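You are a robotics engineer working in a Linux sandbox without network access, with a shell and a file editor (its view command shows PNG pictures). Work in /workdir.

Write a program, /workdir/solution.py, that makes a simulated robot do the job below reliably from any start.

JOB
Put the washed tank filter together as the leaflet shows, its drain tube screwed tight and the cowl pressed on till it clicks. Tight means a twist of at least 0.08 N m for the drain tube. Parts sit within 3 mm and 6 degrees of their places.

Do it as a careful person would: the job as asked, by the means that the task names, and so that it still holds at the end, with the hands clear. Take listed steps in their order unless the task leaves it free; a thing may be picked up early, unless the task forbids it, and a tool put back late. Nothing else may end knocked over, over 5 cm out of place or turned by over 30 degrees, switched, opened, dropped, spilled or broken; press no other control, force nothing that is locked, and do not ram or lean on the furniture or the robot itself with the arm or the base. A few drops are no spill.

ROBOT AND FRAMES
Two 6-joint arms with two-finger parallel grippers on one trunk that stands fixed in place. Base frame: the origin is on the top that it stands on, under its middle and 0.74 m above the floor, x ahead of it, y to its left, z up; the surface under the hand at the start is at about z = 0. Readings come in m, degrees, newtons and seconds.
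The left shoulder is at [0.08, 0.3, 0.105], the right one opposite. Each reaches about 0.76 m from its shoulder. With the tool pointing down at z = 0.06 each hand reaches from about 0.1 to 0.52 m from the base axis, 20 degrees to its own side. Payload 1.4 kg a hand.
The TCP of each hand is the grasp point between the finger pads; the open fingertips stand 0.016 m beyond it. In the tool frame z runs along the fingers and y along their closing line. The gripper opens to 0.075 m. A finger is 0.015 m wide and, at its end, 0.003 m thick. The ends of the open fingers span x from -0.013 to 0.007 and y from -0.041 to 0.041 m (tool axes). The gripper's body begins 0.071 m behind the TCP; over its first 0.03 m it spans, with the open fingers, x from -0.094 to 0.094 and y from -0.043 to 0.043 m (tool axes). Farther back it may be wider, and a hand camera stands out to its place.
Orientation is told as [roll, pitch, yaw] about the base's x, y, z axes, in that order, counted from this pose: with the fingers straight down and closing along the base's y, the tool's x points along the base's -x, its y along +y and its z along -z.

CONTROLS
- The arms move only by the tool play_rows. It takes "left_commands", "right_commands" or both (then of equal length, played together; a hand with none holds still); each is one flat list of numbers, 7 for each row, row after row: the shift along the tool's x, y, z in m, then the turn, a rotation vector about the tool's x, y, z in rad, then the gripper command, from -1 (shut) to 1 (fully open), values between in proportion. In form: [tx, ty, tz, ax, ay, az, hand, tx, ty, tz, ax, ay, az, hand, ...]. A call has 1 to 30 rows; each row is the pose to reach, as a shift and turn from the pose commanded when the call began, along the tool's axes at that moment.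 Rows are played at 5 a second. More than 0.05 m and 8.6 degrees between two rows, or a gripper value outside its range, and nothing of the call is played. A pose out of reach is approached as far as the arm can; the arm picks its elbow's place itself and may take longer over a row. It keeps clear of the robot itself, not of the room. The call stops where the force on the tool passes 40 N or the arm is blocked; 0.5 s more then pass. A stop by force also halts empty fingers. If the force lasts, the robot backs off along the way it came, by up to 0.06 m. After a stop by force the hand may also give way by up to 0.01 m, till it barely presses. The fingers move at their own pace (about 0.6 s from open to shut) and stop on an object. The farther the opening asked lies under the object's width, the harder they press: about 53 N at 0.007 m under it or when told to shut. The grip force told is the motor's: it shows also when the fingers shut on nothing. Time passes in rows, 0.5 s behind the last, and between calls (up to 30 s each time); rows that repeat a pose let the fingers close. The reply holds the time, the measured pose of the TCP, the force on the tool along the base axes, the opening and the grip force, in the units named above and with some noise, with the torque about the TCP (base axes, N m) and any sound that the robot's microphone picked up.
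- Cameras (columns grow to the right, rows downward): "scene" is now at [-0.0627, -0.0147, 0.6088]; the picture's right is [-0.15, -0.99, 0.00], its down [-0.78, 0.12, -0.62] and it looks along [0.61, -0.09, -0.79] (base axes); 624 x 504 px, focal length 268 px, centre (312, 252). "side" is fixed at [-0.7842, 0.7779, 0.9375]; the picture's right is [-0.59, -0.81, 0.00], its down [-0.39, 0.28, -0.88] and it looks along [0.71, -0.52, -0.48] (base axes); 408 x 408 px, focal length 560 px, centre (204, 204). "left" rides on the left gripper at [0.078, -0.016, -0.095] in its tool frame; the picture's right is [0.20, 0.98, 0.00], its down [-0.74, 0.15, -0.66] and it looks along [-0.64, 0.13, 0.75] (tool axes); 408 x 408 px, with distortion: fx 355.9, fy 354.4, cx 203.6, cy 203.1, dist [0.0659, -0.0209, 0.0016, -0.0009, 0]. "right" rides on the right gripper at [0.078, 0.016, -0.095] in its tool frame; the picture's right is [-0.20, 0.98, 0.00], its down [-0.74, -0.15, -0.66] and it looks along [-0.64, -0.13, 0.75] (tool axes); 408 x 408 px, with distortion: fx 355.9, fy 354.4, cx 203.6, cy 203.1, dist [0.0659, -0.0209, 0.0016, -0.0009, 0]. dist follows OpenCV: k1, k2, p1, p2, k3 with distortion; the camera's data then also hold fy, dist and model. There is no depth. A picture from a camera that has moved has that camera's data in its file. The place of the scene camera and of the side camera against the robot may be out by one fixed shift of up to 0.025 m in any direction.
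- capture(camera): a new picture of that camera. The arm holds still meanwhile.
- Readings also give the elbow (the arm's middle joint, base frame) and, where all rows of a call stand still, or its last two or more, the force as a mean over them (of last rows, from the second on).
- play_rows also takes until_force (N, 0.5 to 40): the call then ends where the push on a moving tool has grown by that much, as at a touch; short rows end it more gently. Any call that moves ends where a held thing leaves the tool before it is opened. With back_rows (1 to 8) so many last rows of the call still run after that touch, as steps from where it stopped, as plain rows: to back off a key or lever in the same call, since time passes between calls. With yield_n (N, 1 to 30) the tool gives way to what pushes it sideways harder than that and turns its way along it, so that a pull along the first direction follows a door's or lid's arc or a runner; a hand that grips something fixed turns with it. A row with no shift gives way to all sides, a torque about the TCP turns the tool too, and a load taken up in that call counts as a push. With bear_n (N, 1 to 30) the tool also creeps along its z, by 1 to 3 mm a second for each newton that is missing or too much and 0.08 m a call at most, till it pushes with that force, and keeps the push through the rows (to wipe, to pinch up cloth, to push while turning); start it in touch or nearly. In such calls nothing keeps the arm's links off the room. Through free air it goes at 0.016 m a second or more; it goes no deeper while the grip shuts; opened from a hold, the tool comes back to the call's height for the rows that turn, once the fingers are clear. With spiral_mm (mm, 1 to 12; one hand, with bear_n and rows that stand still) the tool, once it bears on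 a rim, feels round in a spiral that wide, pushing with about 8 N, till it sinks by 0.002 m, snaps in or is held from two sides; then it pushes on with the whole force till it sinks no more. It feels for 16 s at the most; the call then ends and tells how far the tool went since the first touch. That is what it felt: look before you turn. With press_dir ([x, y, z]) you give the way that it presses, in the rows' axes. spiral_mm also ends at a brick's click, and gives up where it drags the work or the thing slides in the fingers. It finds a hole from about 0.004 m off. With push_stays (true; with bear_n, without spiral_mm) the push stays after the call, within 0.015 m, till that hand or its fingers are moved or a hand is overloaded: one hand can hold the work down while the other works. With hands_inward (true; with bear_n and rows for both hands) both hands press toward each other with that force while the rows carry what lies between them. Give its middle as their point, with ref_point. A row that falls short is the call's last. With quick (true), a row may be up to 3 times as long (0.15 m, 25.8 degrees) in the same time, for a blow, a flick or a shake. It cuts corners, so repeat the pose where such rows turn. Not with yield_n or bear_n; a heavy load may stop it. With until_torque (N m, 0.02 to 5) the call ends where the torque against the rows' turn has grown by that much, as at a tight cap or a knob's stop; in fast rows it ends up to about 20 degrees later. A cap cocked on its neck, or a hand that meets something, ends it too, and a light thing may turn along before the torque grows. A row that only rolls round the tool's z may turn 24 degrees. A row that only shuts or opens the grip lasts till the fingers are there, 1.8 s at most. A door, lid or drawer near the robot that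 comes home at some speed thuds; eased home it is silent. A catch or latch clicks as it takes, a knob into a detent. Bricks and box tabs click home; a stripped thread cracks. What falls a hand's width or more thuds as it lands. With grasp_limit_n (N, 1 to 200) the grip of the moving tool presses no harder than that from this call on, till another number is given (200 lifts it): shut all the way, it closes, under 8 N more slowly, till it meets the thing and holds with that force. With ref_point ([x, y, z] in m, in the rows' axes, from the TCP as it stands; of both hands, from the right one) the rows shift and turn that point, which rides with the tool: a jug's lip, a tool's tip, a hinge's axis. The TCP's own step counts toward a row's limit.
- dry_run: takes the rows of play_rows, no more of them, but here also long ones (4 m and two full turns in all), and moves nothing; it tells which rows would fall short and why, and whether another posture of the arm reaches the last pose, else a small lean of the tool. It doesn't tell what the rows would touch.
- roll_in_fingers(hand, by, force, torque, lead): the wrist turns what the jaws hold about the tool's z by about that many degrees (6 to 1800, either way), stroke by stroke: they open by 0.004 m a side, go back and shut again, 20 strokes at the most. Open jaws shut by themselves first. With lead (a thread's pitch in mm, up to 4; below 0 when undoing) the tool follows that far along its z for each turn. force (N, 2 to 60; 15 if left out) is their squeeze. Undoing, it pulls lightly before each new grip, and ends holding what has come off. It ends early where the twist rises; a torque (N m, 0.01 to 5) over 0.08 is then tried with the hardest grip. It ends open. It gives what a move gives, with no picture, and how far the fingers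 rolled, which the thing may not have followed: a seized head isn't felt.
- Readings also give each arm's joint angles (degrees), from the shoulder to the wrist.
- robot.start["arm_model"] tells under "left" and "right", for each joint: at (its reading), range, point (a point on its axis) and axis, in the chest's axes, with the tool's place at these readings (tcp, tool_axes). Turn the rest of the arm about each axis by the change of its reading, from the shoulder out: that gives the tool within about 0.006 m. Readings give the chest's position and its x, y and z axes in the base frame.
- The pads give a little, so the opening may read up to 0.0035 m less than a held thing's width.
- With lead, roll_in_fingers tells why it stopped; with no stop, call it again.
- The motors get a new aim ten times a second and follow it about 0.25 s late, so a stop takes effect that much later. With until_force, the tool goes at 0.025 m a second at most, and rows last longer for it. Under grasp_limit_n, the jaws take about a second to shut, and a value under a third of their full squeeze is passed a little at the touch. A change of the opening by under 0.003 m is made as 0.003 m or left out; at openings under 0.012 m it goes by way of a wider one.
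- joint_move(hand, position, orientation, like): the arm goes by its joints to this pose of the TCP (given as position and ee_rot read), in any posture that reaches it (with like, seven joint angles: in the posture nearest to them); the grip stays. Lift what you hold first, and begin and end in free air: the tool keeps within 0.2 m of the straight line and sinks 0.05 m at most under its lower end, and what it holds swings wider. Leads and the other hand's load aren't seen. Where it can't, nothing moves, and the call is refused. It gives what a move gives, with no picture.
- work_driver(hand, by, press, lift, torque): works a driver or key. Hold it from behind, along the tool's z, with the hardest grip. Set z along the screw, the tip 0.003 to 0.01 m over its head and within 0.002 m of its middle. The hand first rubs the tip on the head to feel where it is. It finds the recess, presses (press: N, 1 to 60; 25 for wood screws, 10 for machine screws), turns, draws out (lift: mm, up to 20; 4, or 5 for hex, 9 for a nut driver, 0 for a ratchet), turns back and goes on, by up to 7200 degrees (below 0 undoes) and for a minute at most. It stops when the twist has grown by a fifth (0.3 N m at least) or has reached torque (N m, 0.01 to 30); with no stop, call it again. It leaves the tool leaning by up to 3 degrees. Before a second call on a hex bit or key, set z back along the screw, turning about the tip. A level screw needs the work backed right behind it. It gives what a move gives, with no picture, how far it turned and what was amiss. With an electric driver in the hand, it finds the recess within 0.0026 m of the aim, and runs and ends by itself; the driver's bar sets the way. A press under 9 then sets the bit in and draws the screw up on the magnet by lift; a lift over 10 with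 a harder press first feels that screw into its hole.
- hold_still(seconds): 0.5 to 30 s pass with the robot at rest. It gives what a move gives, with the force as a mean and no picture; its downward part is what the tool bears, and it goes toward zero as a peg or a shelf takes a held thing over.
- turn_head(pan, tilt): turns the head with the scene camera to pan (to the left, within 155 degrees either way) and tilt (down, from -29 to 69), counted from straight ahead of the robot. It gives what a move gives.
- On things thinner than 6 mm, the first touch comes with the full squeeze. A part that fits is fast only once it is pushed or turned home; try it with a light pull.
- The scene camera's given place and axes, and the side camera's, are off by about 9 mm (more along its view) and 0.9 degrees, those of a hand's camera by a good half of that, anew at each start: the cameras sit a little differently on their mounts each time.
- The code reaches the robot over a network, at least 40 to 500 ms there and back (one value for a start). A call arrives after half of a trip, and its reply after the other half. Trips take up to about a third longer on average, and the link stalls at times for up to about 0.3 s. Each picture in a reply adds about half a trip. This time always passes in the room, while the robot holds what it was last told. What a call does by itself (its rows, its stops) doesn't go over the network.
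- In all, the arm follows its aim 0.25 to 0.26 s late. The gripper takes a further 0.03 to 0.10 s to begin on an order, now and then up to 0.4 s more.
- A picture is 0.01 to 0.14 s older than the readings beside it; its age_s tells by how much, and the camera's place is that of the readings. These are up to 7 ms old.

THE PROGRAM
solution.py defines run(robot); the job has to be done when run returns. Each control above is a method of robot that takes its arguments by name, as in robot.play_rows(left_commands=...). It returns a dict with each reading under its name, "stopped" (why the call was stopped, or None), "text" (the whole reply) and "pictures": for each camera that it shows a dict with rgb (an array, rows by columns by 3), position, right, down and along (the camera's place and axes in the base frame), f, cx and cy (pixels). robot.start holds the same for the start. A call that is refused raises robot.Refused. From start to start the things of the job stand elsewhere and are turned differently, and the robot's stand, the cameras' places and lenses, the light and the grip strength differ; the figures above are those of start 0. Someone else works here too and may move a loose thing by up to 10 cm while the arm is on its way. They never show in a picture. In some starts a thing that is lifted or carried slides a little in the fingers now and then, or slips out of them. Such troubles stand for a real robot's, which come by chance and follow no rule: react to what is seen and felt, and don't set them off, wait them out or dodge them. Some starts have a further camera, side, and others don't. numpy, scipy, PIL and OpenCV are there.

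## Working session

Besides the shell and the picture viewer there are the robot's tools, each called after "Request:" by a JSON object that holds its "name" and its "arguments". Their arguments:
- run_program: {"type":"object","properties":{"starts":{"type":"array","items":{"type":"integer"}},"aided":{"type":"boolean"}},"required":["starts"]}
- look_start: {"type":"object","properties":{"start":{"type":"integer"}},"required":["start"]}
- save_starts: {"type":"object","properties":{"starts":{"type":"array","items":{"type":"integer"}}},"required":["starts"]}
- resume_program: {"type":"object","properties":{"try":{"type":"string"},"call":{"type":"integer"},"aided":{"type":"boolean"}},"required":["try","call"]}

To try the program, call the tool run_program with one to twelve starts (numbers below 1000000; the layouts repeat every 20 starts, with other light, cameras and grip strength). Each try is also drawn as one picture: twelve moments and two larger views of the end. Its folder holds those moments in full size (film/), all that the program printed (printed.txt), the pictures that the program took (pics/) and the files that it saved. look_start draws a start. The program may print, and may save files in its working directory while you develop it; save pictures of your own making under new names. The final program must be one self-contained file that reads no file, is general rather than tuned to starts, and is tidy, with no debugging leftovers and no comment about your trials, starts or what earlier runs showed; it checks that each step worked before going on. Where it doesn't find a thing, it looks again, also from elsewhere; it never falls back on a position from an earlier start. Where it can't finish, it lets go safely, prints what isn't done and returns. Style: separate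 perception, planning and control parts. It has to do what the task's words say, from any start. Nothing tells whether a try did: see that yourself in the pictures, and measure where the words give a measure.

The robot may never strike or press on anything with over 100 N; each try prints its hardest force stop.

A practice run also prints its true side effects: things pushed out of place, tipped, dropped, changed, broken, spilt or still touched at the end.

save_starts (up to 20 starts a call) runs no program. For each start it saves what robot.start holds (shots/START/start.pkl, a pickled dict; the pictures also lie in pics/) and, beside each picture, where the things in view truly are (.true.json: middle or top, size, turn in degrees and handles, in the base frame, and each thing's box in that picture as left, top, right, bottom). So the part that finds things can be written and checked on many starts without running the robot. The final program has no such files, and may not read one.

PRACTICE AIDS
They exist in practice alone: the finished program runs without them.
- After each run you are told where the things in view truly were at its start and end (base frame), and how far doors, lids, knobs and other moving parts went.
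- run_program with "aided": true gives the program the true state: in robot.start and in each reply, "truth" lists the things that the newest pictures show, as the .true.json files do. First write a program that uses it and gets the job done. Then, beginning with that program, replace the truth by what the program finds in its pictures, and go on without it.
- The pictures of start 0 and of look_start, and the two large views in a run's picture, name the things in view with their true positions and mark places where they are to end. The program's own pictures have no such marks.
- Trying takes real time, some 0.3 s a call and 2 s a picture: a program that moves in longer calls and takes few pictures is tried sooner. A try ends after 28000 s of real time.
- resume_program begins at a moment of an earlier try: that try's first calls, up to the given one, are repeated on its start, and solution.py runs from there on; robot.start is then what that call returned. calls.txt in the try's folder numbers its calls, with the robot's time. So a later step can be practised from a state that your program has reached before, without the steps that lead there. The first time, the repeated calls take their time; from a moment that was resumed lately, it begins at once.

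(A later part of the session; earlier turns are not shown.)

```bash
cd /workdir && cat dev/xlib.py dev/x4.py dev/x5.py dev/x6.py; cat tools/mkworlds.py tools/t_scene.py tools/t_plan.py tools/p.sh tools/vs.py tools/raw.py tools/zoom.py tools/ld.py
```

```text
def tipz(job, arm): return apply(inverse(job.world.frame('sump')) @ arm.tool, [0, 0, FINGERTIP]) * 1e3

def put(self, name, arm, grasp, force):
    world = self.world
    seat, depth = self.seat(name)
    spin = SPINS[seating_costs(world, arm.hand, name, world.local(name), grasp.opening, seat, depth).argmin()]
    def goal(height):
        return self.seat(name)[0] @ pose([0, 0, height]) @ spin @ inverse(world.local(name))
    arm.travel(goal(depth + HOVER))
    self.look(arm.hand)
    arm.move(goal(depth + 4 * MM), step=5 * MM)
    self.look(arm.hand)
    arm.settle(goal(depth + 2.5 * MM), world.local(name)[:3, 3])
    self.look(arm.hand)
    arm.settle(goal(depth + 2.5 * MM), world.local(name)[:3, 3])
    checkpoint(self, name + ' hovering')
    arm.move(goal(max(depth - 10 * MM, 0)), step=3 * MM, free=False)
    self.look(arm.hand)
    if depth > 12 * MM:
        arm.move(goal(0), step=5 * MM, free=False)
        self.look(arm.hand)
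    for f in force:
        arm.press(goal(0), f); print('   part', fmt(world.frame(name), world.frame('sump')))
    world.filter.loosen(name, spread([1, 0.3, 1], [0.5, 2, 0.5]))
    self.look(arm.hand)
    world.hand_over(name, None)
    arm.open(grasp.opening)
    world.filter.loosen(name, spread([1, 1, 4], [2, 2, 0]))
    self.look(arm.hand)
    arm.move(backed(arm.tool, APPROACH))
    self.look(arm.hand)
    checkpoint(self, name + ' put')


def tipz(job, arm): return apply(inverse(job.world.frame('sump')) @ arm.tool, [0, 0, FINGERTIP]) * 1e3

def _run(robot):
    self = job = resume(robot, '017', 258); world = w = job.world
    arm = job.arms['left']
    hold = Hold(106, 30, 15, (12,))
    tool = holding_pose(hold, 12, 4 * MM)
    def axis():
        return shifted(w.frame('sump'), [0, 0, (w.frame('tube')[2, 3] - w.frame('sump')[2, 3])])
    def spun(a): return axis() @ pose(rotation=about(2, 328 * DEG + a)) @ tool
    def at():
        d = axis()[:3, :3].T @ arm.tool[:3, :3] @ spun(0)[:3, :3].T @ axis()[:3, :3]
        return np.arctan2(d[1, 0], d[0, 0])
    for grip, limit in [(12, .15)] * 5 + [(20, 0), (30, 0), (50, 0)]:
        arm.swing(axis(), at() - 60 * DEG)
        arm.settle(spun(60 * DEG), across=0.8 * MM)
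        arm.shut(grip)
        w.hand_over('tube', None)
        r = arm.reply; print('   T0', r['left_wrist_torque'], r['left_ft_force'])
        for part in [120] if limit else [15] * 4:
            ok = arm.swing(axis(), part * DEG, push=2.0, **dict(until_torque=limit) if limit else {})
            r = arm.reply; print('   total', grip, ok, 'turned %.0f' % (60 - at() / DEG), 'T', r['left_wrist_torque'], 'tip', tipz(job, arm), 'lag', (arm.aim - w.joints['left']) / DEG)
        arm.ease()
        arm.open(.044)
        w.filter.loosen('tube', spread([.5, .5, 2], [.5, .5, 0]))
        self.look('left')

def tipz(job, arm): return apply(inverse(job.world.frame('sump')) @ arm.tool, [0, 0, FINGERTIP]) * 1e3

def put(self, name, arm, grasp, force):
    world = self.world
    seat, depth = self.seat(name)
    spin = SPINS[seating_costs(world, arm.hand, name, world.local(name), grasp.opening, seat, depth).argmin()]
    def goal(height):
        return self.seat(name)[0] @ pose([0, 0, height]) @ spin @ inverse(world.local(name))
    arm.travel(goal(depth + HOVER))
    self.look(arm.hand)
    arm.move(goal(depth + 4 * MM), step=5 * MM)
    self.look(arm.hand)
    arm.settle(goal(depth + 2.5 * MM), world.local(name)[:3, 3])
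    self.look(arm.hand)
    arm.settle(goal(depth + 2.5 * MM), world.local(name)[:3, 3])
    checkpoint(self, name + ' hovering')
    arm.move(goal(max(depth - 10 * MM, 0)), step=3 * MM, free=False)
    self.look(arm.hand)
    if depth > 12 * MM:
        arm.move(goal(0), step=5 * MM, free=False)
        self.look(arm.hand)
    for f in force:
        arm.press(goal(0), f); print('   part', fmt(world.frame(name), world.frame('sump')))
    world.filter.loosen(name, spread([1, 0.3, 1], [0.5, 2, 0.5]))
    self.look(arm.hand)
    world.hand_over(name, None)
    arm.open(grasp.opening)
    world.filter.loosen(name, spread([1, 1, 4], [2, 2, 0]))
    self.look(arm.hand)
    arm.move(backed(arm.tool, APPROACH))
    self.look(arm.hand)
    checkpoint(self, name + ' put')


def _run(robot):
    self = job = resume(robot, '017', 301); world = w = job.world
    arm = job.arms['left']
    arm.move(backed(arm.tool, 60 * MM)); self.look('left')
    name = 'cowl'
    arm, grasp = job.pick('cowl')
    seat, depth = self.seat(name)
    spin = SPINS[seating_costs(world, arm.hand, name, world.local(name), grasp.opening, seat, depth).argmin()]
    def goal(height):
        return self.seat(name)[0] @ pose([0, 0, height]) @ spin @ inverse(world.local(name))
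    arm.travel(goal(depth + HOVER))
    self.look(arm.hand)
    arm.move(goal(depth + 5 * MM), step=5 * MM)
    self.look(arm.hand)
    arm.settle(goal(depth + 3 * MM), world.local(name)[:3, 3])
    self.look(arm.hand)
    arm.settle(goal(depth + 3 * MM), world.local(name)[:3, 3])
    checkpoint(self, name + ' hovering')
    arm.move(goal(depth - 6 * MM), step=3 * MM, free=False)
    self.look(arm.hand)
    for f in (5, 10, 15, 20, 25, 30):
        c = arm.press(goal(0), f); print('   part', f, c, fmt(world.frame(name), world.frame('sump')))
        if c: break
    world.filter.loosen(name, spread([1, 0.3, 1], [0.5, 2, 0.5]))
    self.look(arm.hand)
    checkpoint(self, name + ' pressed')
    world.hand_over(name, None)
    arm.open(grasp.opening)
    world.filter.loosen(name, spread([1, 1, 4], [2, 2, 0]))
    self.look(arm.hand)
    arm.move(backed(arm.tool, APPROACH))
    self.look(arm.hand)
    job.park('left'); job.park('right')
    self.look('scene')
    checkpoint(self, name + ' put')

def _run(robot):
    print('start truth', robot.start.get('truth'))
    for cam in ('scene', 'left', 'side'):
        try:
            r = robot.capture(camera=cam); print(cam, [k for k in r], r.get('truth'))
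        except Exception as e: print(cam, e)
    r = robot.turn_head(pan=10, tilt=56); print(r.get('truth'))
    r = robot.capture(camera='scene'); print(r.get('truth'))
exec(open('/workdir/tools/ld.py').read())
import sys
for s in range(20):
    st=pickle.load(open(f'/workdir/shots/{s}/start.pkl','rb'))
    w=World(st); e=Eyes(w)
    for h in HANDS: e.calibrate(h,st['pictures'][h])
    p=e.open('scene',st['pictures']['scene']); ok=[]
    for n in THINGS:
        DBG['draw']=[]
        r=e.find(p,n,('upright','lying') if n=='tube' else ('upright',),w.frame('board')[:2,3],(.12,.12)) if n in PARTS else e.find(p,n)
        ok.append('%s %s'%(n,'%.2f'%DBG['draw'][-1][2].quality if DBG['draw'] else None))
    pickle.dump(freeze(w),open(f'/workdir/dev/world{s}.pkl','wb'))
    line=''
    for h in HANDS:
        K=w.arms[h]; S=w.frame('sump')[:3,3]; a=np.arctan2(*(S-K.base)[1::-1]); sp=np.arange(-130,131,10)
        for z in (.04,.135,.15):
            q,m=K.solve(pose(S*[1,1,0]+[0,0,z],about(2,a+sp*DEG)@FINGERS_DOWN)); g=sp[m>4*DEG]
            line+=' %s z%.3f %s m%.0f'%(h[0],z,(g.min(),g.max()) if len(g) else None,m[13]/DEG)
    print(s,S[:2]*1e3,line.replace('np.int64',''),'|',' '.join(ok),flush=True)
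print(K.limits/DEG,K.base)
exec(open('/workdir/tools/ld.py').read())
import sys
ims=[]
for s in range(int(sys.argv[1]),int(sys.argv[2])):
    st=pickle.load(open(f'shots/{s}/start.pkl','rb')); w=World(st); e=Eyes(w); t=time.time()
    for h in HANDS: e.calibrate(h,st['pictures'][h])
    print(s,[(float(round(d[2].quality,2)),round(d[2].surprise)) for d in DBG['draw']],end=' '); DBG['draw']=[]
    p=e.open('scene',st['pictures']['scene'])
    for n in THINGS:
        if n in PARTS and 'board' in w.holders: e.find(p,n,('upright','lying') if n=='tube' else ('upright',),w.frame('board')[:2,3],(.12,.12))
        else: e.find(p,n)
    c=p.project(apply(inverse(w.camera(p)),w.frame('board')[:3,3]+[0.02,.08,0])) if 'board' in w.holders else np.array([300,250])
    im,tx=overlay(p,2.2,(c[0]-105,c[1]-70,c[0]+105,c[1]+90)); ims.append(im); print(tx,'%.1fs'%(time.time()-t))
sheet(ims,4)
exec(open('/workdir/tools/ld.py').read())
import sys
def stock(s):
    f=f'/tmp/world{s}.pkl'
    if os.path.exists(f): return pickle.load(open(f,'rb'))
    st=pickle.load(open(f'shots/{s}/start.pkl','rb')); w=World(st); e=Eyes(w)
    p=e.open('scene',st['pictures']['scene'])
    for n in THINGS:
        if n in PARTS: e.find(p,n,('upright','lying') if n=='tube' else ('upright',),w.frame('board')[:2,3],(.12,.12))
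        else: e.find(p,n)
    pickle.dump(w,open(f,'wb')); return w
for s in map(int,sys.argv[1:]):
    w=stock(s); print('==',s,'sump',w.frame('sump')[:2,3],'board',w.frame('board')[:2,3])
    for h in HANDS: w.joints[h]=w.arms[h].solve(parking_pose(w,h))[0]
    j=Job.__new__(Job); j.world=w
    for n in ('seal','mesh','basket','tube','cowl'):
        seat,d=j.seat(n)
        try: plan_grasp(w,n,seat,d)
        except StepFailed as e: print('FAIL',e)
        w.place(n,seat,spread(1,1))
print(w.arms['left'].solve(parking_pose(w,'left'))[0]/DEG, w.arms['left'].limits/DEG)
#!/bin/bash
# p.sh RUN from to [nolook]
f=$(ls -d /workdir/runs/$1*)/printed.txt
awk -v a=$2 -v b=$3 '{ if (match($0,/#[0-9]+/)) n=substr($0,RSTART+1,RLENGTH-1)+0; if (n>=a && n<=b) print }' $f | { if [ -n "$4" ]; then grep -v ' look '; else cat; fi; } | sed 's/ \/ right_mean.*//; s/  */ /g; s/\[ /[/g; s/ \]/]/g' | cut -c1-${W:-200}
import cv2,numpy as np,sys,glob
# vs.py rundir from to cols width
run=glob.glob(f'/workdir/runs/{sys.argv[1]}*')[0]; a,b=int(sys.argv[2]),int(sys.argv[3]); cols=int(sys.argv[4]) if len(sys.argv)>4 else 5; W=int(sys.argv[5]) if len(sys.argv)>5 else 380
ims=[]
for f in sorted(glob.glob(run+'/v*.jpg')):
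    n=int(f.split('/')[-1][1:4])
    if a<=n<=b:
        im=cv2.resize(cv2.imread(f),(W,W),interpolation=cv2.INTER_AREA); cv2.putText(im,f.split('/')[-1][1:-4],(4,16),0,.55,(0,0,255),2); ims.append(im)
while len(ims)%cols: ims.append(ims[0]*0)
cv2.imwrite('/tmp/s.png',np.vstack([np.hstack(ims[i:i+cols]) for i in range(0,len(ims),cols)])); print(len(ims))
import cv2,numpy as np,sys,glob,pickle
# raw.py run x0,y0,x1,y1 scale cols n1 n2 ...
run=glob.glob(f'/workdir/runs/{sys.argv[1]}*')[0]; x0,y0,x1,y1=map(int,sys.argv[2].split(',')); k=float(sys.argv[3]); cols=int(sys.argv[4]); ims=[]
for n in sys.argv[5:]:
    im=pickle.load(open(f'{run}/w{int(n):03d}.pkl','rb'))[2]['rgb'][y0:y1,x0:x1,::-1]
    im=cv2.resize((255*(im/255.)**.7).astype(np.uint8),(int((x1-x0)*k),int((y1-y0)*k)),interpolation=cv2.INTER_CUBIC); cv2.putText(im,n,(4,18),0,.6,(0,0,255),2); ims.append(im)
while len(ims)%cols: ims.append(ims[0]*0)
cv2.imwrite('/tmp/s.png',np.vstack([np.hstack(ims[i:i+cols]) for i in range(0,len(ims),cols)]))
# zoom.py thing scale half run:n ...   -> overlay of the refit outline on raw crops
exec(open('/workdir/tools/ld.py').read())
import sys,glob
name=sys.argv[1]; k=float(sys.argv[2]); half=int(sys.argv[3]); zc=float(sys.argv[4]); ims=[]
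for spec in sys.argv[5:]:
    run,n=spec.split(':'); d,cam,pic=pickle.load(open(glob.glob(f'/workdir/runs/{run}*/w{int(n):03d}.pkl')[0],'rb'))
    w=thaw(d); e=Eyes(w); p=e.open(cam,pic); DBG['draw']=[]; e.follow(p)
    im=(255*(pic['rgb'][:,:,::-1]/255.)**.6).astype(np.uint8)
    c=p.project(apply(inverse(w.camera(p))@w.frame(name),[0,0,zc*MM])); x0,y0=np.clip((c-half).astype(int),0,p.size-2*half)
    im=cv2.resize(im[y0:y0+2*half,x0:x0+2*half],None,fx=k,fy=k,interpolation=cv2.INTER_CUBIC)
    for nm,kind,s,px,ag in DBG['draw']:
        if nm.startswith(name):
            for (u,v),a in zip(px,ag): cv2.circle(im,(int(((u-x0+.5)*k-.5)*16),int(((v-y0+.5)*k-.5)*16)),20,(0,255,0) if a>.4 else (255,0,255),-1,cv2.LINE_AA,4)
            cv2.putText(im,'%s q%.2f'%(spec,s.quality),(4,18),0,.6,(0,0,255),2)
    ims.append(im)
sheet(ims,3)
import os
exec(compile(open('/workdir/dev/core.py').read()+open('/workdir/dev/hooks.py').read(),'/tmp/all.py','exec'))
open('/tmp/all.py','w').write(open('/workdir/dev/core.py').read()+open('/workdir/dev/hooks.py').read())
def sheet(ims,cols,path='/tmp/s.png'):
    h=max(i.shape[0] for i in ims); w=max(i.shape[1] for i in ims)
    ims=[np.pad(i,((0,h-i.shape[0]),(0,w-i.shape[1]),(0,0))) for i in ims]
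    while len(ims)%cols: ims.append(np.zeros_like(ims[0]))
    cv2.imwrite(path,np.vstack([np.hstack(ims[i:i+cols]) for i in range(0,len(ims),cols)]))
def plot(x,y,title='',c=None,size=(260,240),line=False):
    x,y=np.asarray(x,float),np.asarray(y,float); W,H=size; im=np.full((H,W,3),255,np.uint8)
    lo=np.array([x.min(),y.min()]); hi=np.array([x.max(),y.max()]); pad=(hi-lo)*.06+1e-9; lo-=pad; hi+=pad
    P=lambda a,b:(int(30+(a-lo[0])/(hi[0]-lo[0])*(W-34)),int(H-16-(b-lo[1])/(hi[1]-lo[1])*(H-32)))
    for k in (0,1):
        s=10**np.floor(np.log10((hi[k]-lo[k])/2.5)); s*=max(m for m in (1,2,5) if s*m<=(hi[k]-lo[k])/2.5)
        for v in np.arange(np.ceil(lo[k]/s)*s,hi[k],s):
            a,b=(P(v,lo[1]),P(v,hi[1])) if k==0 else (P(lo[0],v),P(hi[0],v))
            cv2.line(im,a,b,(120,)*3 if abs(v)<s/9 else (220,)*3); cv2.putText(im,'%.3g'%(round(v/s)*s),(a[0]-8,H-4) if k==0 else (0,a[1]+3),0,.33,(0,0,0),1,cv2.LINE_AA)
    for i in range(len(x)):
        col=(0,0,0) if c is None else [(255,0,0),(0,160,0),(0,0,255),(200,0,200),(0,160,200)][int(c[i])%5]
        cv2.circle(im,P(x[i],y[i]),2,col,-1,cv2.LINE_AA)
        if line and i: cv2.line(im,P(x[i-1],y[i-1]),P(x[i],y[i]),(150,)*3)
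    cv2.putText(im,title,(34,12),0,.42,(0,0,200),1,cv2.LINE_AA); return im
```

View /workdir/start0/pics/000_scene.png

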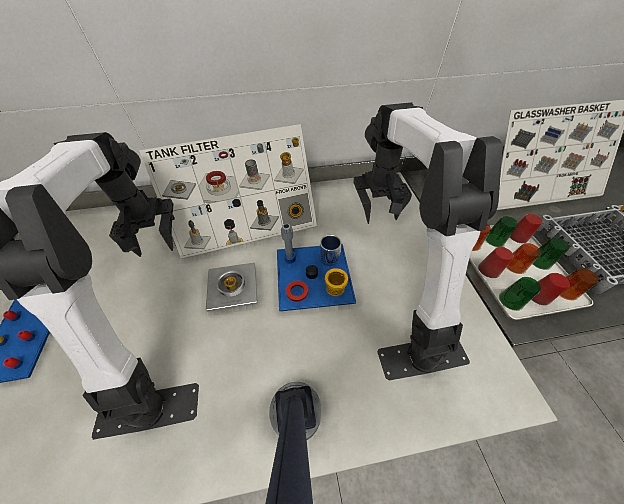

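```bash
cd /workdir && ls runs/015* runs/018* | head -80; tools/p.sh 015 0 400 | head -90; sed -n 1,200p dev/x3.py | grep -n "_run" 
```

```text
runs/015_start5:
calls.txt
ck150.pkl
ck157.pkl
ck162.pkl
ck164.pkl
film
film.png
log.pkl
pics
printed.txt
solution.py
v131_left.jpg
v133_left.jpg
v136_left.jpg
v138_left.jpg
v140_left.jpg
v143_left.jpg
v145_left.jpg
v147_left.jpg
v150_left.jpg
v152_left.jpg
v154_left.jpg
v157_left.jpg
v159_left.jpg
v162_left.jpg
v164_left.jpg
v166_left.jpg
w131.pkl
w133.pkl
w136.pkl
w138.pkl
w140.pkl
w143.pkl
w145.pkl
w147.pkl
w150.pkl
w152.pkl
w154.pkl
w157.pkl
w159.pkl
w162.pkl
w164.pkl
w166.pkl

runs/018_start5:
calls.txt
ck325.pkl
ck340.pkl
ck346.pkl
film
film.png
log.pkl
pics
printed.txt
solution.py
v303_left.jpg
v307_left.jpg
v309_left.jpg
v312_left.jpg
v314_left.jpg
v316_left.jpg
v319_left.jpg
v321_left.jpg
v325_left.jpg
v327_left.jpg
v340_left.jpg
v342_left.jpg
v344_left.jpg
v346_scene.jpg
w303.pkl
w307.pkl
w309.pkl
w312.pkl
w314.pkl
w316.pkl
w319.pkl
w321.pkl
w325.pkl
w327.pkl
GRASP tube left tilt 22 h 101 q [-45.54 27.55 70.68 60. 1.14 2.19] 0.2s
 #129 left open(1) -> None at [298.23 140.05 165.24] F [0.2, -0.1, -0.6] gap 47.9 0.1
 #130 left travel(1) -> True at [354.16 -0.76 177.3] miss [-0.41 0.44 2.22 -0.09 -0.14 -0.11] F [0.5, -0.9, 2.1] gap 47.9 0.1
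 #131 look left corr [-0.89 -0.55 0.6]: board q0.89 n59 s0 | tube q0.75 n121 s1
 #132 left move(1) -> True at [365.56 -12.09 137.19] miss [0.93 0.48 0.2 -0.09 -0.05 0.25] F [0.1, 0.1, -1.2] gap 47.9 0.1
 #133 look left corr [1.07 0.36 -0.08]: board q0.87 n87 s5 | tube q0.78 n156 s2 | cowl q0.77 n21 s2
 #134 left move(1) -> True at [367.43 -16.94 122.66] miss [-0.67 -0.45 -1.29 0.08 0.13 -0.31] F [-2.0, 2.9, -2.4] gap 47.9 0.1
 #135 left settle(1) -> True at [368.81 -16.47 124.19] miss [0.7 0.01 0.24 0.03 -0.09 0.2] F [2.9, -2.6, 1.7] gap 47.9 0.2
 #136 look left corr [-0.44 -0.46 0.42]: board q0.84 n103 s3 | tube q0.78 n167 s4 | cowl q0.72 n32 s1
 #137 left shut(1) -> None at [368.35 -17.15 124.6] F [-0.4, 0.7, -0.3] gap 29.2 31.9
 #138 look left corr [-0.05 -0.01 0.]: board q0.83 n104 s1 | tube q0.74 n120 s1 | cowl q0.69 n32 s1
 tube on sump [58.32 -148.81 6.54] axis [0.47 -0.26] in hand [38.99 -0.19 111.41] axis [-0.38 0. -0.92]
 #139 left move(1) -> True at [368.38 -16.92 158.89] miss [0.09 0.24 -0.71 0.24 0.23 -0.01] F [-2.9, 3.3, -3.3] gap 29.2 31.2
 #140 look left corr [-0.01 -0.21 0.3]: board q0.98 n49 s0 | tube q0.75 n128 s0
 tube on sump [58.01 -148.45 40.99] axis [0.73 -0.46] in hand [38.97 -0.22 111.55] axis [-0.38 0. -0.92]
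 #142 left travel(2) -> True at [310.06 129.13 242.2] miss [-0.41 -0.94 -1.04 0.02 -0.01 -0.12] F [-4.5, 3.0, -5.8] gap 29.2 31.4
 #143 look left corr [-1.19 0.05 -0.34]: board q0.87 n78 s1 | tube q0.79 n129 s0 | basket q0.83 n22 s1
 basket on sump [2.03 -1.07 52.8] axis [1.08 -0.25] 
 tube on sump [-0.14 -2.06 123.65] axis [0.19 0.09] in hand [38.86 -0.18 111.52] axis [-0.38 0. -0.92]
 #144 left move(1) -> True at [311.45 130.58 224.32] miss [0.8 0.62 1.12 -0.11 -0.33 0.07] F [0.7, -0.3, -0.1] gap 29.2 31.6
 #145 look left corr [-0.11 0.64 -0.02]: board q0.86 n81 s1 | basket q0.92 n43 s1 | tube q0.77 n129 s0
 basket on sump [2.03 -1.09 52.83] axis [1.09 -0.26] 
 tube on sump [3.3 0.08 106.12] axis [-0.28 0.05] in hand [38.89 -0.17 111.52] axis [-0.38 0. -0.92]
 #146 left move(1) -> True at [310.08 129.22 180.57] miss [-0.58 -0.72 0.36 -0.1 -0.05 0.02] F [0.8, 0.3, 0.0] gap 29.2 31.6
 #147 look left corr [-0.65 -0.6 -0.19]: basket q0.87 n164 s3 | board q0.89 n90 s1 | tube q0.69 n118 s0 | mesh q0.68 n23 s0
 basket on sump [1.96 -1.09 52.87] axis [1.13 -0.26] 
 mesh on sump [-1.13 -0.61 22.74] axis [1.77 -0.53] 
 tube on sump [0.72 -2.69 62.13] axis [0.07 0.09] in hand [38.96 -0.16 111.54] axis [-0.38 0. -0.92]
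 #149 left settle(2) -> True at [310.28 130.16 177.07] miss [-0.25 0.19 -0.19 -0.07 -0.07 0.07] F [-1.2, 1.3, -2.0] gap 29.2 31.4
 #150 look left corr [0.16 0.37 -0.02]: basket q0.88 n176 s2 | board q0.84 n89 s0 | tube q0.63 n114 s0 | mesh q0.65 n26 s0
 basket on sump [1.88 -1.07 52.91] axis [1.15 -0.27] 
 mesh on sump [-1.12 -0.61 22.75] axis [1.78 -0.53] 
 tube on sump [2.02 -0.65 58.78] axis [-0.06 0.03] in hand [38.98 -0.17 111.55] axis [-0.38 0. -0.92]
CHECKPOINT 150 tube hover
 #151 left move(1) -> True at [310.08 129.59 162.86] miss [-0.36 -0.43 -0.41 0.03 -0.12 -0.21] F [-4.7, 4.3, -5.4] gap 29.2 31.5
 #152 look left corr [0.3 0.42 -0.13]: basket q0.88 n201 s2 | board q0.86 n91 s1 | tube q0.58 n100 s0 | mesh q0.65 n54 s1 | sump q0.40 n19 s0
 basket on sump [1.92 -1.07 52.91] axis [1.15 -0.28] 
 mesh on sump [-1.16 -0.59 22.79] axis [1.78 -0.54] 
 tube on sump [2.1 -1.05 44.46] axis [-0.13 -0.05] in hand [38.99 -0.18 111.56] axis [-0.38 0. -0.92]
 #153 left move(1) -> True at [308.74 131.75 150.22] miss [0.19 0.58 -0.07 -0.1 -0.05 0.16] F [-1.7, 0.2, -1.7] gap 29.2 31.6
 #154 look left corr [-0.2 -0.74 -0.09]: basket q0.82 n207 s9 | board q0.87 n96 s1 | tube q0.48 n86 s0 | mesh q0.72 n67 s0 | sump q0.51 n33 s0
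 basket on sump [1.88 -1. 52.96] axis [1.16 -0.28] 
 mesh on sump [-1.17 -0.58 22.81] axis [1.79 -0.55] 
 tube on sump [0.15 -0.44 31.83] axis [-0.08 0.13] in hand [38.97 -0.19 111.58] axis [-0.38 0. -0.92]
 #156 left settle(2) -> True at [308.28 131.4 149.96] miss [-0.25 0.22 0.65 -0.08 0.02 -0.19] F [-1.9, 1.6, -1.7] gap 29.2 31.4
 #157 look left corr [0.13 -0.1 0.23]: basket q0.82 n206 s2 | board q0.85 n97 s3 | tube q0.51 n86 s0 | mesh q0.71 n68 s2 | sump q0.52 n33 s0
 basket on sump [1.82 -0.93 53.] axis [1.16 -0.28] 
 mesh on sump [-1.17 -0.58 22.86] axis [1.79 -0.56] 
 tube on sump [-0.05 -0.06 31.87] axis [-0.05 0.07] in hand [38.97 -0.2 111.59] axis [-0.38 0. -0.92]
CHECKPOINT 157 tube over boss
 #158 left move(1) -> True at [308.57 130.72 138.85] miss [0.03 -0.48 0.51 -0.12 0.15 0.18] F [-0.9, 0.5, -2.6] gap 29.2 32.0
 #159 look left corr [0.37 0.37 0.12]: basket q0.77 n194 s6 | board q0.79 n98 s12 | mesh q0.68 n77 s7 | tube!(0.61) q0.75 n74 s0 | sump q0.57 n52 s2
 basket on sump [1.71 -0.84 53.02] axis [1.16 -0.26] 
 mesh on sump [-1.19 -0.56 22.91] axis [1.8 -0.55] 
 tube on sump [-0.36 -0.85 21.51] axis [-0.12 0.64] in hand [38.74 -1.07 110.74] axis [-0.37 0.01 -0.93]
 pressed: tip [0.02 0.31 122.41] F [-1.37, 0.45, 3.91] [-1.2, 0.8, 3.0] T [0.02, 0.03, 0.01] lag [-0.04 1.06 1.06 1.13 0.05 0.05]
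 pressed: tip [0.3 0.21 123.2] F None [1.3, -3.4, 2.1] T [0.0, -0.09, 0.05] lag [-0.02 -0.07 0.25 -0.17 -0.01 -0.02]
 #161 left press(2) -> False at [309.19 131.25 138.87] miss [0.25 0.16 -0.1 0.06 0.09 0.09] F [1.3, -3.4, 2.1] gap 29.2 31.4
 #162 look left corr [0.08 -0.32 0.02]: basket q0.81 n195 s2 | board q0.86 n98 s7 | mesh q0.71 n79 s5 | tube q0.66 n75 s0 | sump q0.61 n52 s1
 basket on sump [1.61 -0.77 53.03] axis [1.16 -0.26] 
 mesh on sump [-1.2 -0.56 22.96] axis [1.79 -0.54] 
 tube on sump [-0.38 -0.64 21.3] axis [0.1 0.44] in hand [39. -1.08 110.75] axis [-0.38 0.01 -0.93]
CHECKPOINT 162 tube in boss
 #163 left open(1) -> None at [309.12 130.71 138.9] F [0.7, -0.1, -0.2] gap 46.1 0.0
 #164 look left corr [0.09 0.1 -0.]: basket q0.77 n201 s5 | board q0.87 n98 s2 | tube q0.67 n122 s0 | mesh q0.68 n79 s4 | sump q0.58 n52 s0
 basket on sump [1.55 -0.72 53.03] axis [1.16 -0.26] 
 mesh on sump [-1.22 -0.55 23.01] axis [1.79 -0.54] 
 tube on sump [-0.61 -0.5 20.78] axis [0.42 0.22] 
CHECKPOINT 164 tube released
 #165 left move(1) -> True at [292.36 141.52 189.69] miss [0.89 -0.18 -0.11 -0.24 -0.24 0.09] F [-2.3, 1.0, -1.1] gap 46.1 0.0
 #166 look left corr [0.07 -0.68 0.09]: basket q0.87 n157 s4 | board q0.88 n87 s2 | tube q0.68 n98 s1 | mesh q0.66 n47 s3 | sump q0.59 n19 s0
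 basket on sump [1.51 -0.68 53.03] axis [1.17 -0.24] 
 mesh on sump [-1.22 -0.55 23.01] axis [1.81 -0.53] 
 tube on sump [-0.49 -0.45 20.75] axis [0.42 0.22] 
36:def _run(robot):
```

```bash
cd /workdir && grep -h -o "heard[^/]*" runs/0*/printed.txt | sort | uniq -c; tools/p.sh 020 0 400 x | head -60; cat runs/018*/calls.txt | tail -5
```

```text
342 484.4 s capture
343 486.9 s play_rows
344 486.9 s capture
345 490.2 s play_rows
346 490.3 s captureawk: fatal: cannot open file `/workdir/runs/020_start5/printed.txt' for reading: No such file or directory
```

```bash
cd /workdir && for r in 013 014 016 017 018 019 020 021; do echo "== $r: $(ls runs/$r* | head -5 | tr '\n' ' ')"; done; grep -n "snap" runs/018*/printed.txt | cut -c1-400; tools/p.sh 013 0 400 x | cut -c1-170 | sed -n 1,75p
```

```text
== 013: calls.txt ck025.pkl ck032.pkl ck048.pkl ck078.pkl 
== 014: calls.txt ck074.pkl ck095.pkl ck106.pkl ck131.pkl 
== 016: calls.txt ck176.pkl ck188.pkl ck200.pkl ck210.pkl 
== 017: calls.txt ck245.pkl ck258.pkl ck267.pkl ck277.pkl 
== 018: calls.txt ck325.pkl ck340.pkl ck346.pkl film 
== 019: calls.txt film film.png log.pkl pics 
== 020: pics 
== 021: calls.txt film film.png log.pkl pics 
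 #1 left travel(1) -> True at [255.95 341.72 189.2] miss [0.32 0.33 -0.8 0.09 0.02 -0.16] F [1.1, -0.7, 0.7] gap 74.9 0.0
 #2 right travel(1) -> True at [255.25 -341.72 190.6] miss [-0.38 0.06 0.6 -0.18 0.04 0.02] F [1.2, -0.5, 1.3] gap 74.9 0.1
GRASP seal left tilt 15 h 3 q [-56.76 21.14 101.16 42.79 1.85 7.] 1.0s
 #3 left travel(1) -> True at [235.37 166.41 154.] miss [1.35 -0.81 2.11 -0.23 -0.33 0.36] F [-0.5, 0.8, 1.0] gap 74.9 0.0
 #5 left travel(1) -> True at [247.06 -7.72 136.97] miss [-2.09 0.79 -0.32 -0.15 0.23 -0.21] F [-0.9, 1.2, -0.1] gap 74.9 0.2
 #7 left open(1) -> None at [250.68 -9.29 132.86] F [0.2, -0.1, 1.1] gap 27.0 0.1
 #8 left travel(1) -> True at [271.69 -6.73 80.81] miss [-0.75 -0.18 0.27 0.37 -0.08 0.03] F [-0.9, 3.5, -3.7] gap 27.0 0.1
 #10 left move(1) -> True at [276.67 -16.29 39.94] miss [-1.12 -0.03 -1.09 0.13 0.19 -0.1] F [-0.2, 1.0, -1.0] gap 27.0 0.1
 #12 left move(1) -> True at [279.78 -18.87 26.66] miss [0.47 0.61 -0.84 0.02 0.14 0.11] F [-2.8, 4.4, -2.6] gap 27.0 0.1
 #12 left settle(0) -> True at [279.78 -18.87 26.66] miss [0.47 0.61 -0.84 0.02 0.14 0.11] F [-2.8, 4.4, -2.6] gap 27.0 0.1
 #14 left shut(1) -> None at [281.25 -18.33 27.7] F [0.2, 1.2, 0.1] gap 12.6 13.8
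 seal on sump [-51.64 -160.68 7.83] axis [0.15 0.39] in hand [0.74 -22.47 20.38] axis [-0.26 0. -0.97]
 #16 left move(1) -> True at [282.02 -18.82 60.31] miss [1.23 -0.07 -2.33 0.08 0.05 0.1] F [-1.9, 1.1, -0.8] gap 12.6 13.4
 seal on sump [-51.2 -161.22 41.03] axis [0.16 0.41] in hand [0.7 -22.43 20.23] axis [-0.26 0. -0.97]
 #19 left travel(2) -> True at [322.56 147.26 70.08] miss [-0.52 -1.62 0.24 -0.15 0.01 -0.03] F [-2.3, 2.3, -4.2] gap 12.2 14.0
 seal on sump [0.2 -2.71 50.95] axis [-0.12 0.28] in hand [0.69 -22.45 20.37] axis [-0.26 0. -0.97]
 #21 left move(1) -> True at [323.09 150.83 52.84] miss [0.75 1.63 0.87 -0.15 -0.04 0.11] F [3.6, -3.0, 0.1] gap 12.2 13.7
 seal on sump [1.14 0.95 32.51] axis [-0.03 0.18] in hand [0.69 -22.45 20.42] axis [-0.26 0. -0.97]
 #23 left settle(1) -> True at [321.84 149.73 50.64] miss [0.08 0.26 0.09 0.11 0.04 0.1] F [-2.2, 1.4, -0.4] gap 12.2 13.6
 seal on sump [0.56 0.68 30.53] axis [0.05 -0.11] in hand [0.71 -22.45 20.44] axis [-0.26 0. -0.97]
 #25 left settle(1) -> True at [322.12 149.24 50.11] miss [0.16 -0.16 -0.48 -0.09 -0.06 -0.02] F [-2.4, 0.9, -1.1] gap 12.2 13.0
CHECKPOINT 25 seal hovering
 #26 left move(1) -> True at [322.04 149.19 47.04] miss [0.08 -0.21 2.95 -0.18 -0.22 -0.02] F [-0.6, 0.0, 0.5] gap 12.2 13.5
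 seal on sump [0.29 -0.38 26.87] axis [-0.19 0.2] in hand [0.72 -22.45 20.48] axis [-0.26 0. -0.97]
 seal on sump [0.3 -0.34 26.68] axis [0.04 0.09] in hand [0.85 -22.42 20.58] axis [-0.26 0. -0.96]
 #29 left open(1) -> None at [322.38 149.13 46.78] F [0.6, -0.4, 0.9] gap 27.4 0.1
 seal on sump [0.46 -0.33 24.56] axis [-1.25 1.03] 
 #31 left move(1) -> True at [309.47 157.54 100.] miss [-0.53 0.65 0.2 -0.13 -0.2 0.07] F [-0.2, 0.6, -0.1] gap 27.4 0.1
 seal on sump [0.74 -0.5 24.47] axis [-0.92 0.8] 
CHECKPOINT 32 seal put
 #33 left open(1) -> None at [309.06 157.96 100.34] F [-1.0, 0.7, -1.0] gap 40.3 0.0
 #34 left move(1) -> True at [312.6 127.54 63.08] miss [-0.33 -1.15 1.32 -0.16 -0.07 -0.17] F [-4.5, 3.9, -1.4] gap 40.3 0.1
 seal on sump [0.89 -0.57 24.34] axis [-0.83 0.77] 
 #37 left settle(2) -> True at [313.15 128.31 56.27] miss [-0.05 -0.32 0.5 0.1 0.03 -0.15] F [-0.3, 1.1, -0.1] gap 40.3 0.1
tip [-0.88 0.26 39.5]
 pressed: tip [-0.44 -0.01 26.23] F [1.27, -0.99, 3.91] [0.5, -1.3, 5.0] T [0.06, 0.13, 0.01] lag [0.16 0.54 0.85 -1.04 0.07 -0.05]
 pressed: tip [-0.57 0.16 26.74] F None [0.1, -0.8, 0.7] T [0.01, -0.01, 0.04] lag [-0.03 0.07 0.02 -0.09 0. 0.07]
 #39 left press(2) -> False at [313.38 128.26 43.5] miss [0.18 -0.37 6.73 -0.08 -0.26 -0.05] F [0.1, -0.8, 0.7] gap 40.3 0.0
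tip [-0.57 0.16 26.74]
 pressed: tip [-0.51 0.02 25.63] F [0.11, -0.26, 7.43] [0.9, -0.4, 8.4] T [0.06, 0.15, -0.04] lag [0.1 1.44 1.37 -1.18 -0.02 -0.11]
 pressed: tip [-0.49 -0.08 26.8] F None [1.3, -0.5, 0.2] T [0.0, 0.05, 0.01] lag [0.01 0.15 0.09 -0.14 0. 0.01]
 #41 left press(2) -> False at [313.45 128.05 43.56] miss [0.25 -0.57 6.8 -0.23 -0.28 -0.16] F [1.3, -0.5, 0.2] gap 40.3 0.1
tip [-0.49 -0.08 26.8]
 pressed: tip [-0.69 0.05 25.01] F [-1.05, 0.45, 11.17] [-0.2, -1.2, 10.7] T [0.04, 0.11, 0.01] lag [0.04 2.37 1.9 -1.28 -0.11 -0.08]
 pressed: tip [-0.12 0.5 26.48] F None [-3.0, 1.2, 0.7] T [0.02, -0.03, 0.05] lag [-0.08 0.14 0.18 -0.22 0.1 0.02]
 #43 left press(2) -> False at [313.83 128.62 43.24] miss [0.63 -0. 6.48 -0.22 -0.28 0.02] F [-3.0, 1.2, 0.7] gap 40.3 0.0
tip [-0.12 0.5 26.48]
 pressed: tip [-1.74 0.35 22.24] F [0.4, -0.55, 14.29] [0.8, -0.6, 14.3] T [0.11, 0.25, 0.05] lag [0.04 3.45 2.32 -1.18 -0.1 -0.02]
 pressed: tip [-1.25 -0.14 23.96] F None [3.6, -2.3, 2.4] T [0.05, 0.1, -0.04] lag [0.04 0.26 0.11 -0.07 0. -0.06]
 #45 left press(2) -> False at [312.71 128.02 40.72] miss [-0.49 -0.61 3.95 -0.3 -0.21 -0.15] F [3.6, -2.3, 2.4] gap 40.3 0.0
tip [-1.25 -0.14 23.96]
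 seal on sump [0.83 -0.56 24.37] axis [-0.83 0.8] 
tip [1.79 -1.11 25.22]
 #47 left move(1) -> True at [311.64 129.51 85.62] miss [-1.53 0.83 -1.15 0.24 0.12 0.16] F [-0.4, 0.4, 0.0] gap 40.3 0.0
 seal on sump [-0.84 0.48 12.22] axis [-1.56 1.21] 
CHECKPOINT 48 seal pressed
GRASP mesh left tilt 22 h 32 q [-55.08 50.92 47.58 59.73 0.39 0.83] 0.6s
 #49 left open(1) -> None at [311.9 129.2 85.3] F [-0.2, -0.3, 0.3] gap 74.9 0.1
 #51 left travel(2) -> True at [349.47 -113.95 107.28] miss [1.08 -0.33 1.1 -0.26 -0.21 0.14] F [7.1, -11.0, 4.0] gap 74.9 0.1
 #53 left move(1) -> True at [358.55 -124.81 69.25] miss [1.25 1.13 1.05 0.02 -0.04 0.03] F [-8.5, 12.6, -3.7] gap 74.9 0.0
 #55 left move(1) -> True at [358.81 -130.49 57.5] miss [-1.16 -0.38 2.31 -0.14 0.11 0.08] F [-3.6, 3.3, -2.3] gap 74.9 0.0
 #64 left settle(9) -> True at [359.95 -129.68 55.37] miss [-0.02 0.43 0.17 0.23 0.06 0.09] F [-4.0, 6.4, -2.4] gap 74.9 0.1
 #66 left shut(1) -> None at [359.12 -129.86 56.] F [-6.1, 9.2, -0.5] gap 57.2 16.3
 mesh on sump [50.95 -263.19 7.12] axis [0.09 -0.19] in hand [10.5 0.18 48.31] axis [-0.37 -0. -0.93]
 #68 left move(1) -> True at [359.38 -128.72 90.24] miss [0.05 0.78 -0.77 0.22 0.27 0.05] F [-4.5, 6.1, -3.1] gap 57.2 15.7
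 mesh on sump [50.65 -262.11 41.04] axis [0.44 -0.42] in hand [10.51 0.05 48.35] axis [-0.37 0. -0.93]
 #71 left travel(2) -> True at [308.78 130.45 101.16] miss [0.87 -1.37 2.15 -0.46 -0.28 0.43] F [-0.4, 0.4, -0.6] gap 57.2 16.3
 seal on sump [-0.85 0.53 12.52] axis [-1.34 1.09] 
 mesh on sump [0.08 -2.06 51.36] axis [-0.13 0.54] in hand [10.57 0.09 48.31] axis [-0.37 0. -0.93]
 #73 left move(1) -> True at [308.63 132.03 80.96] miss [0.95 0.13 -0.03 0.04 -0.03 0.27] F [1.4, 0.0, -0.6] gap 57.2 16.0
 seal on sump [-0.77 0.5 12.36] axis [-1.41 1.14] 
 mesh on sump [1.35 1.4 31.65] axis [-0.01 -0.14] in hand [10.6 0.11 48.31] axis [-0.37 0. -0.93]
 #76 left settle(2) -> True at [307.86 131.96 79.79] miss [0.22 0.09 0.28 -0.15 0.04 0.24] F [-1.2, -0.6, -0.6] gap 57.2 16.2
 seal on sump [-0.76 0.48 12.32] axis [-1.42 1.13] 
 mesh on sump [-0.22 -0.55 30.5] axis [0.1 0.21] in hand [10.61 0.12 48.31] axis [-0.37 0. -0.93]
```

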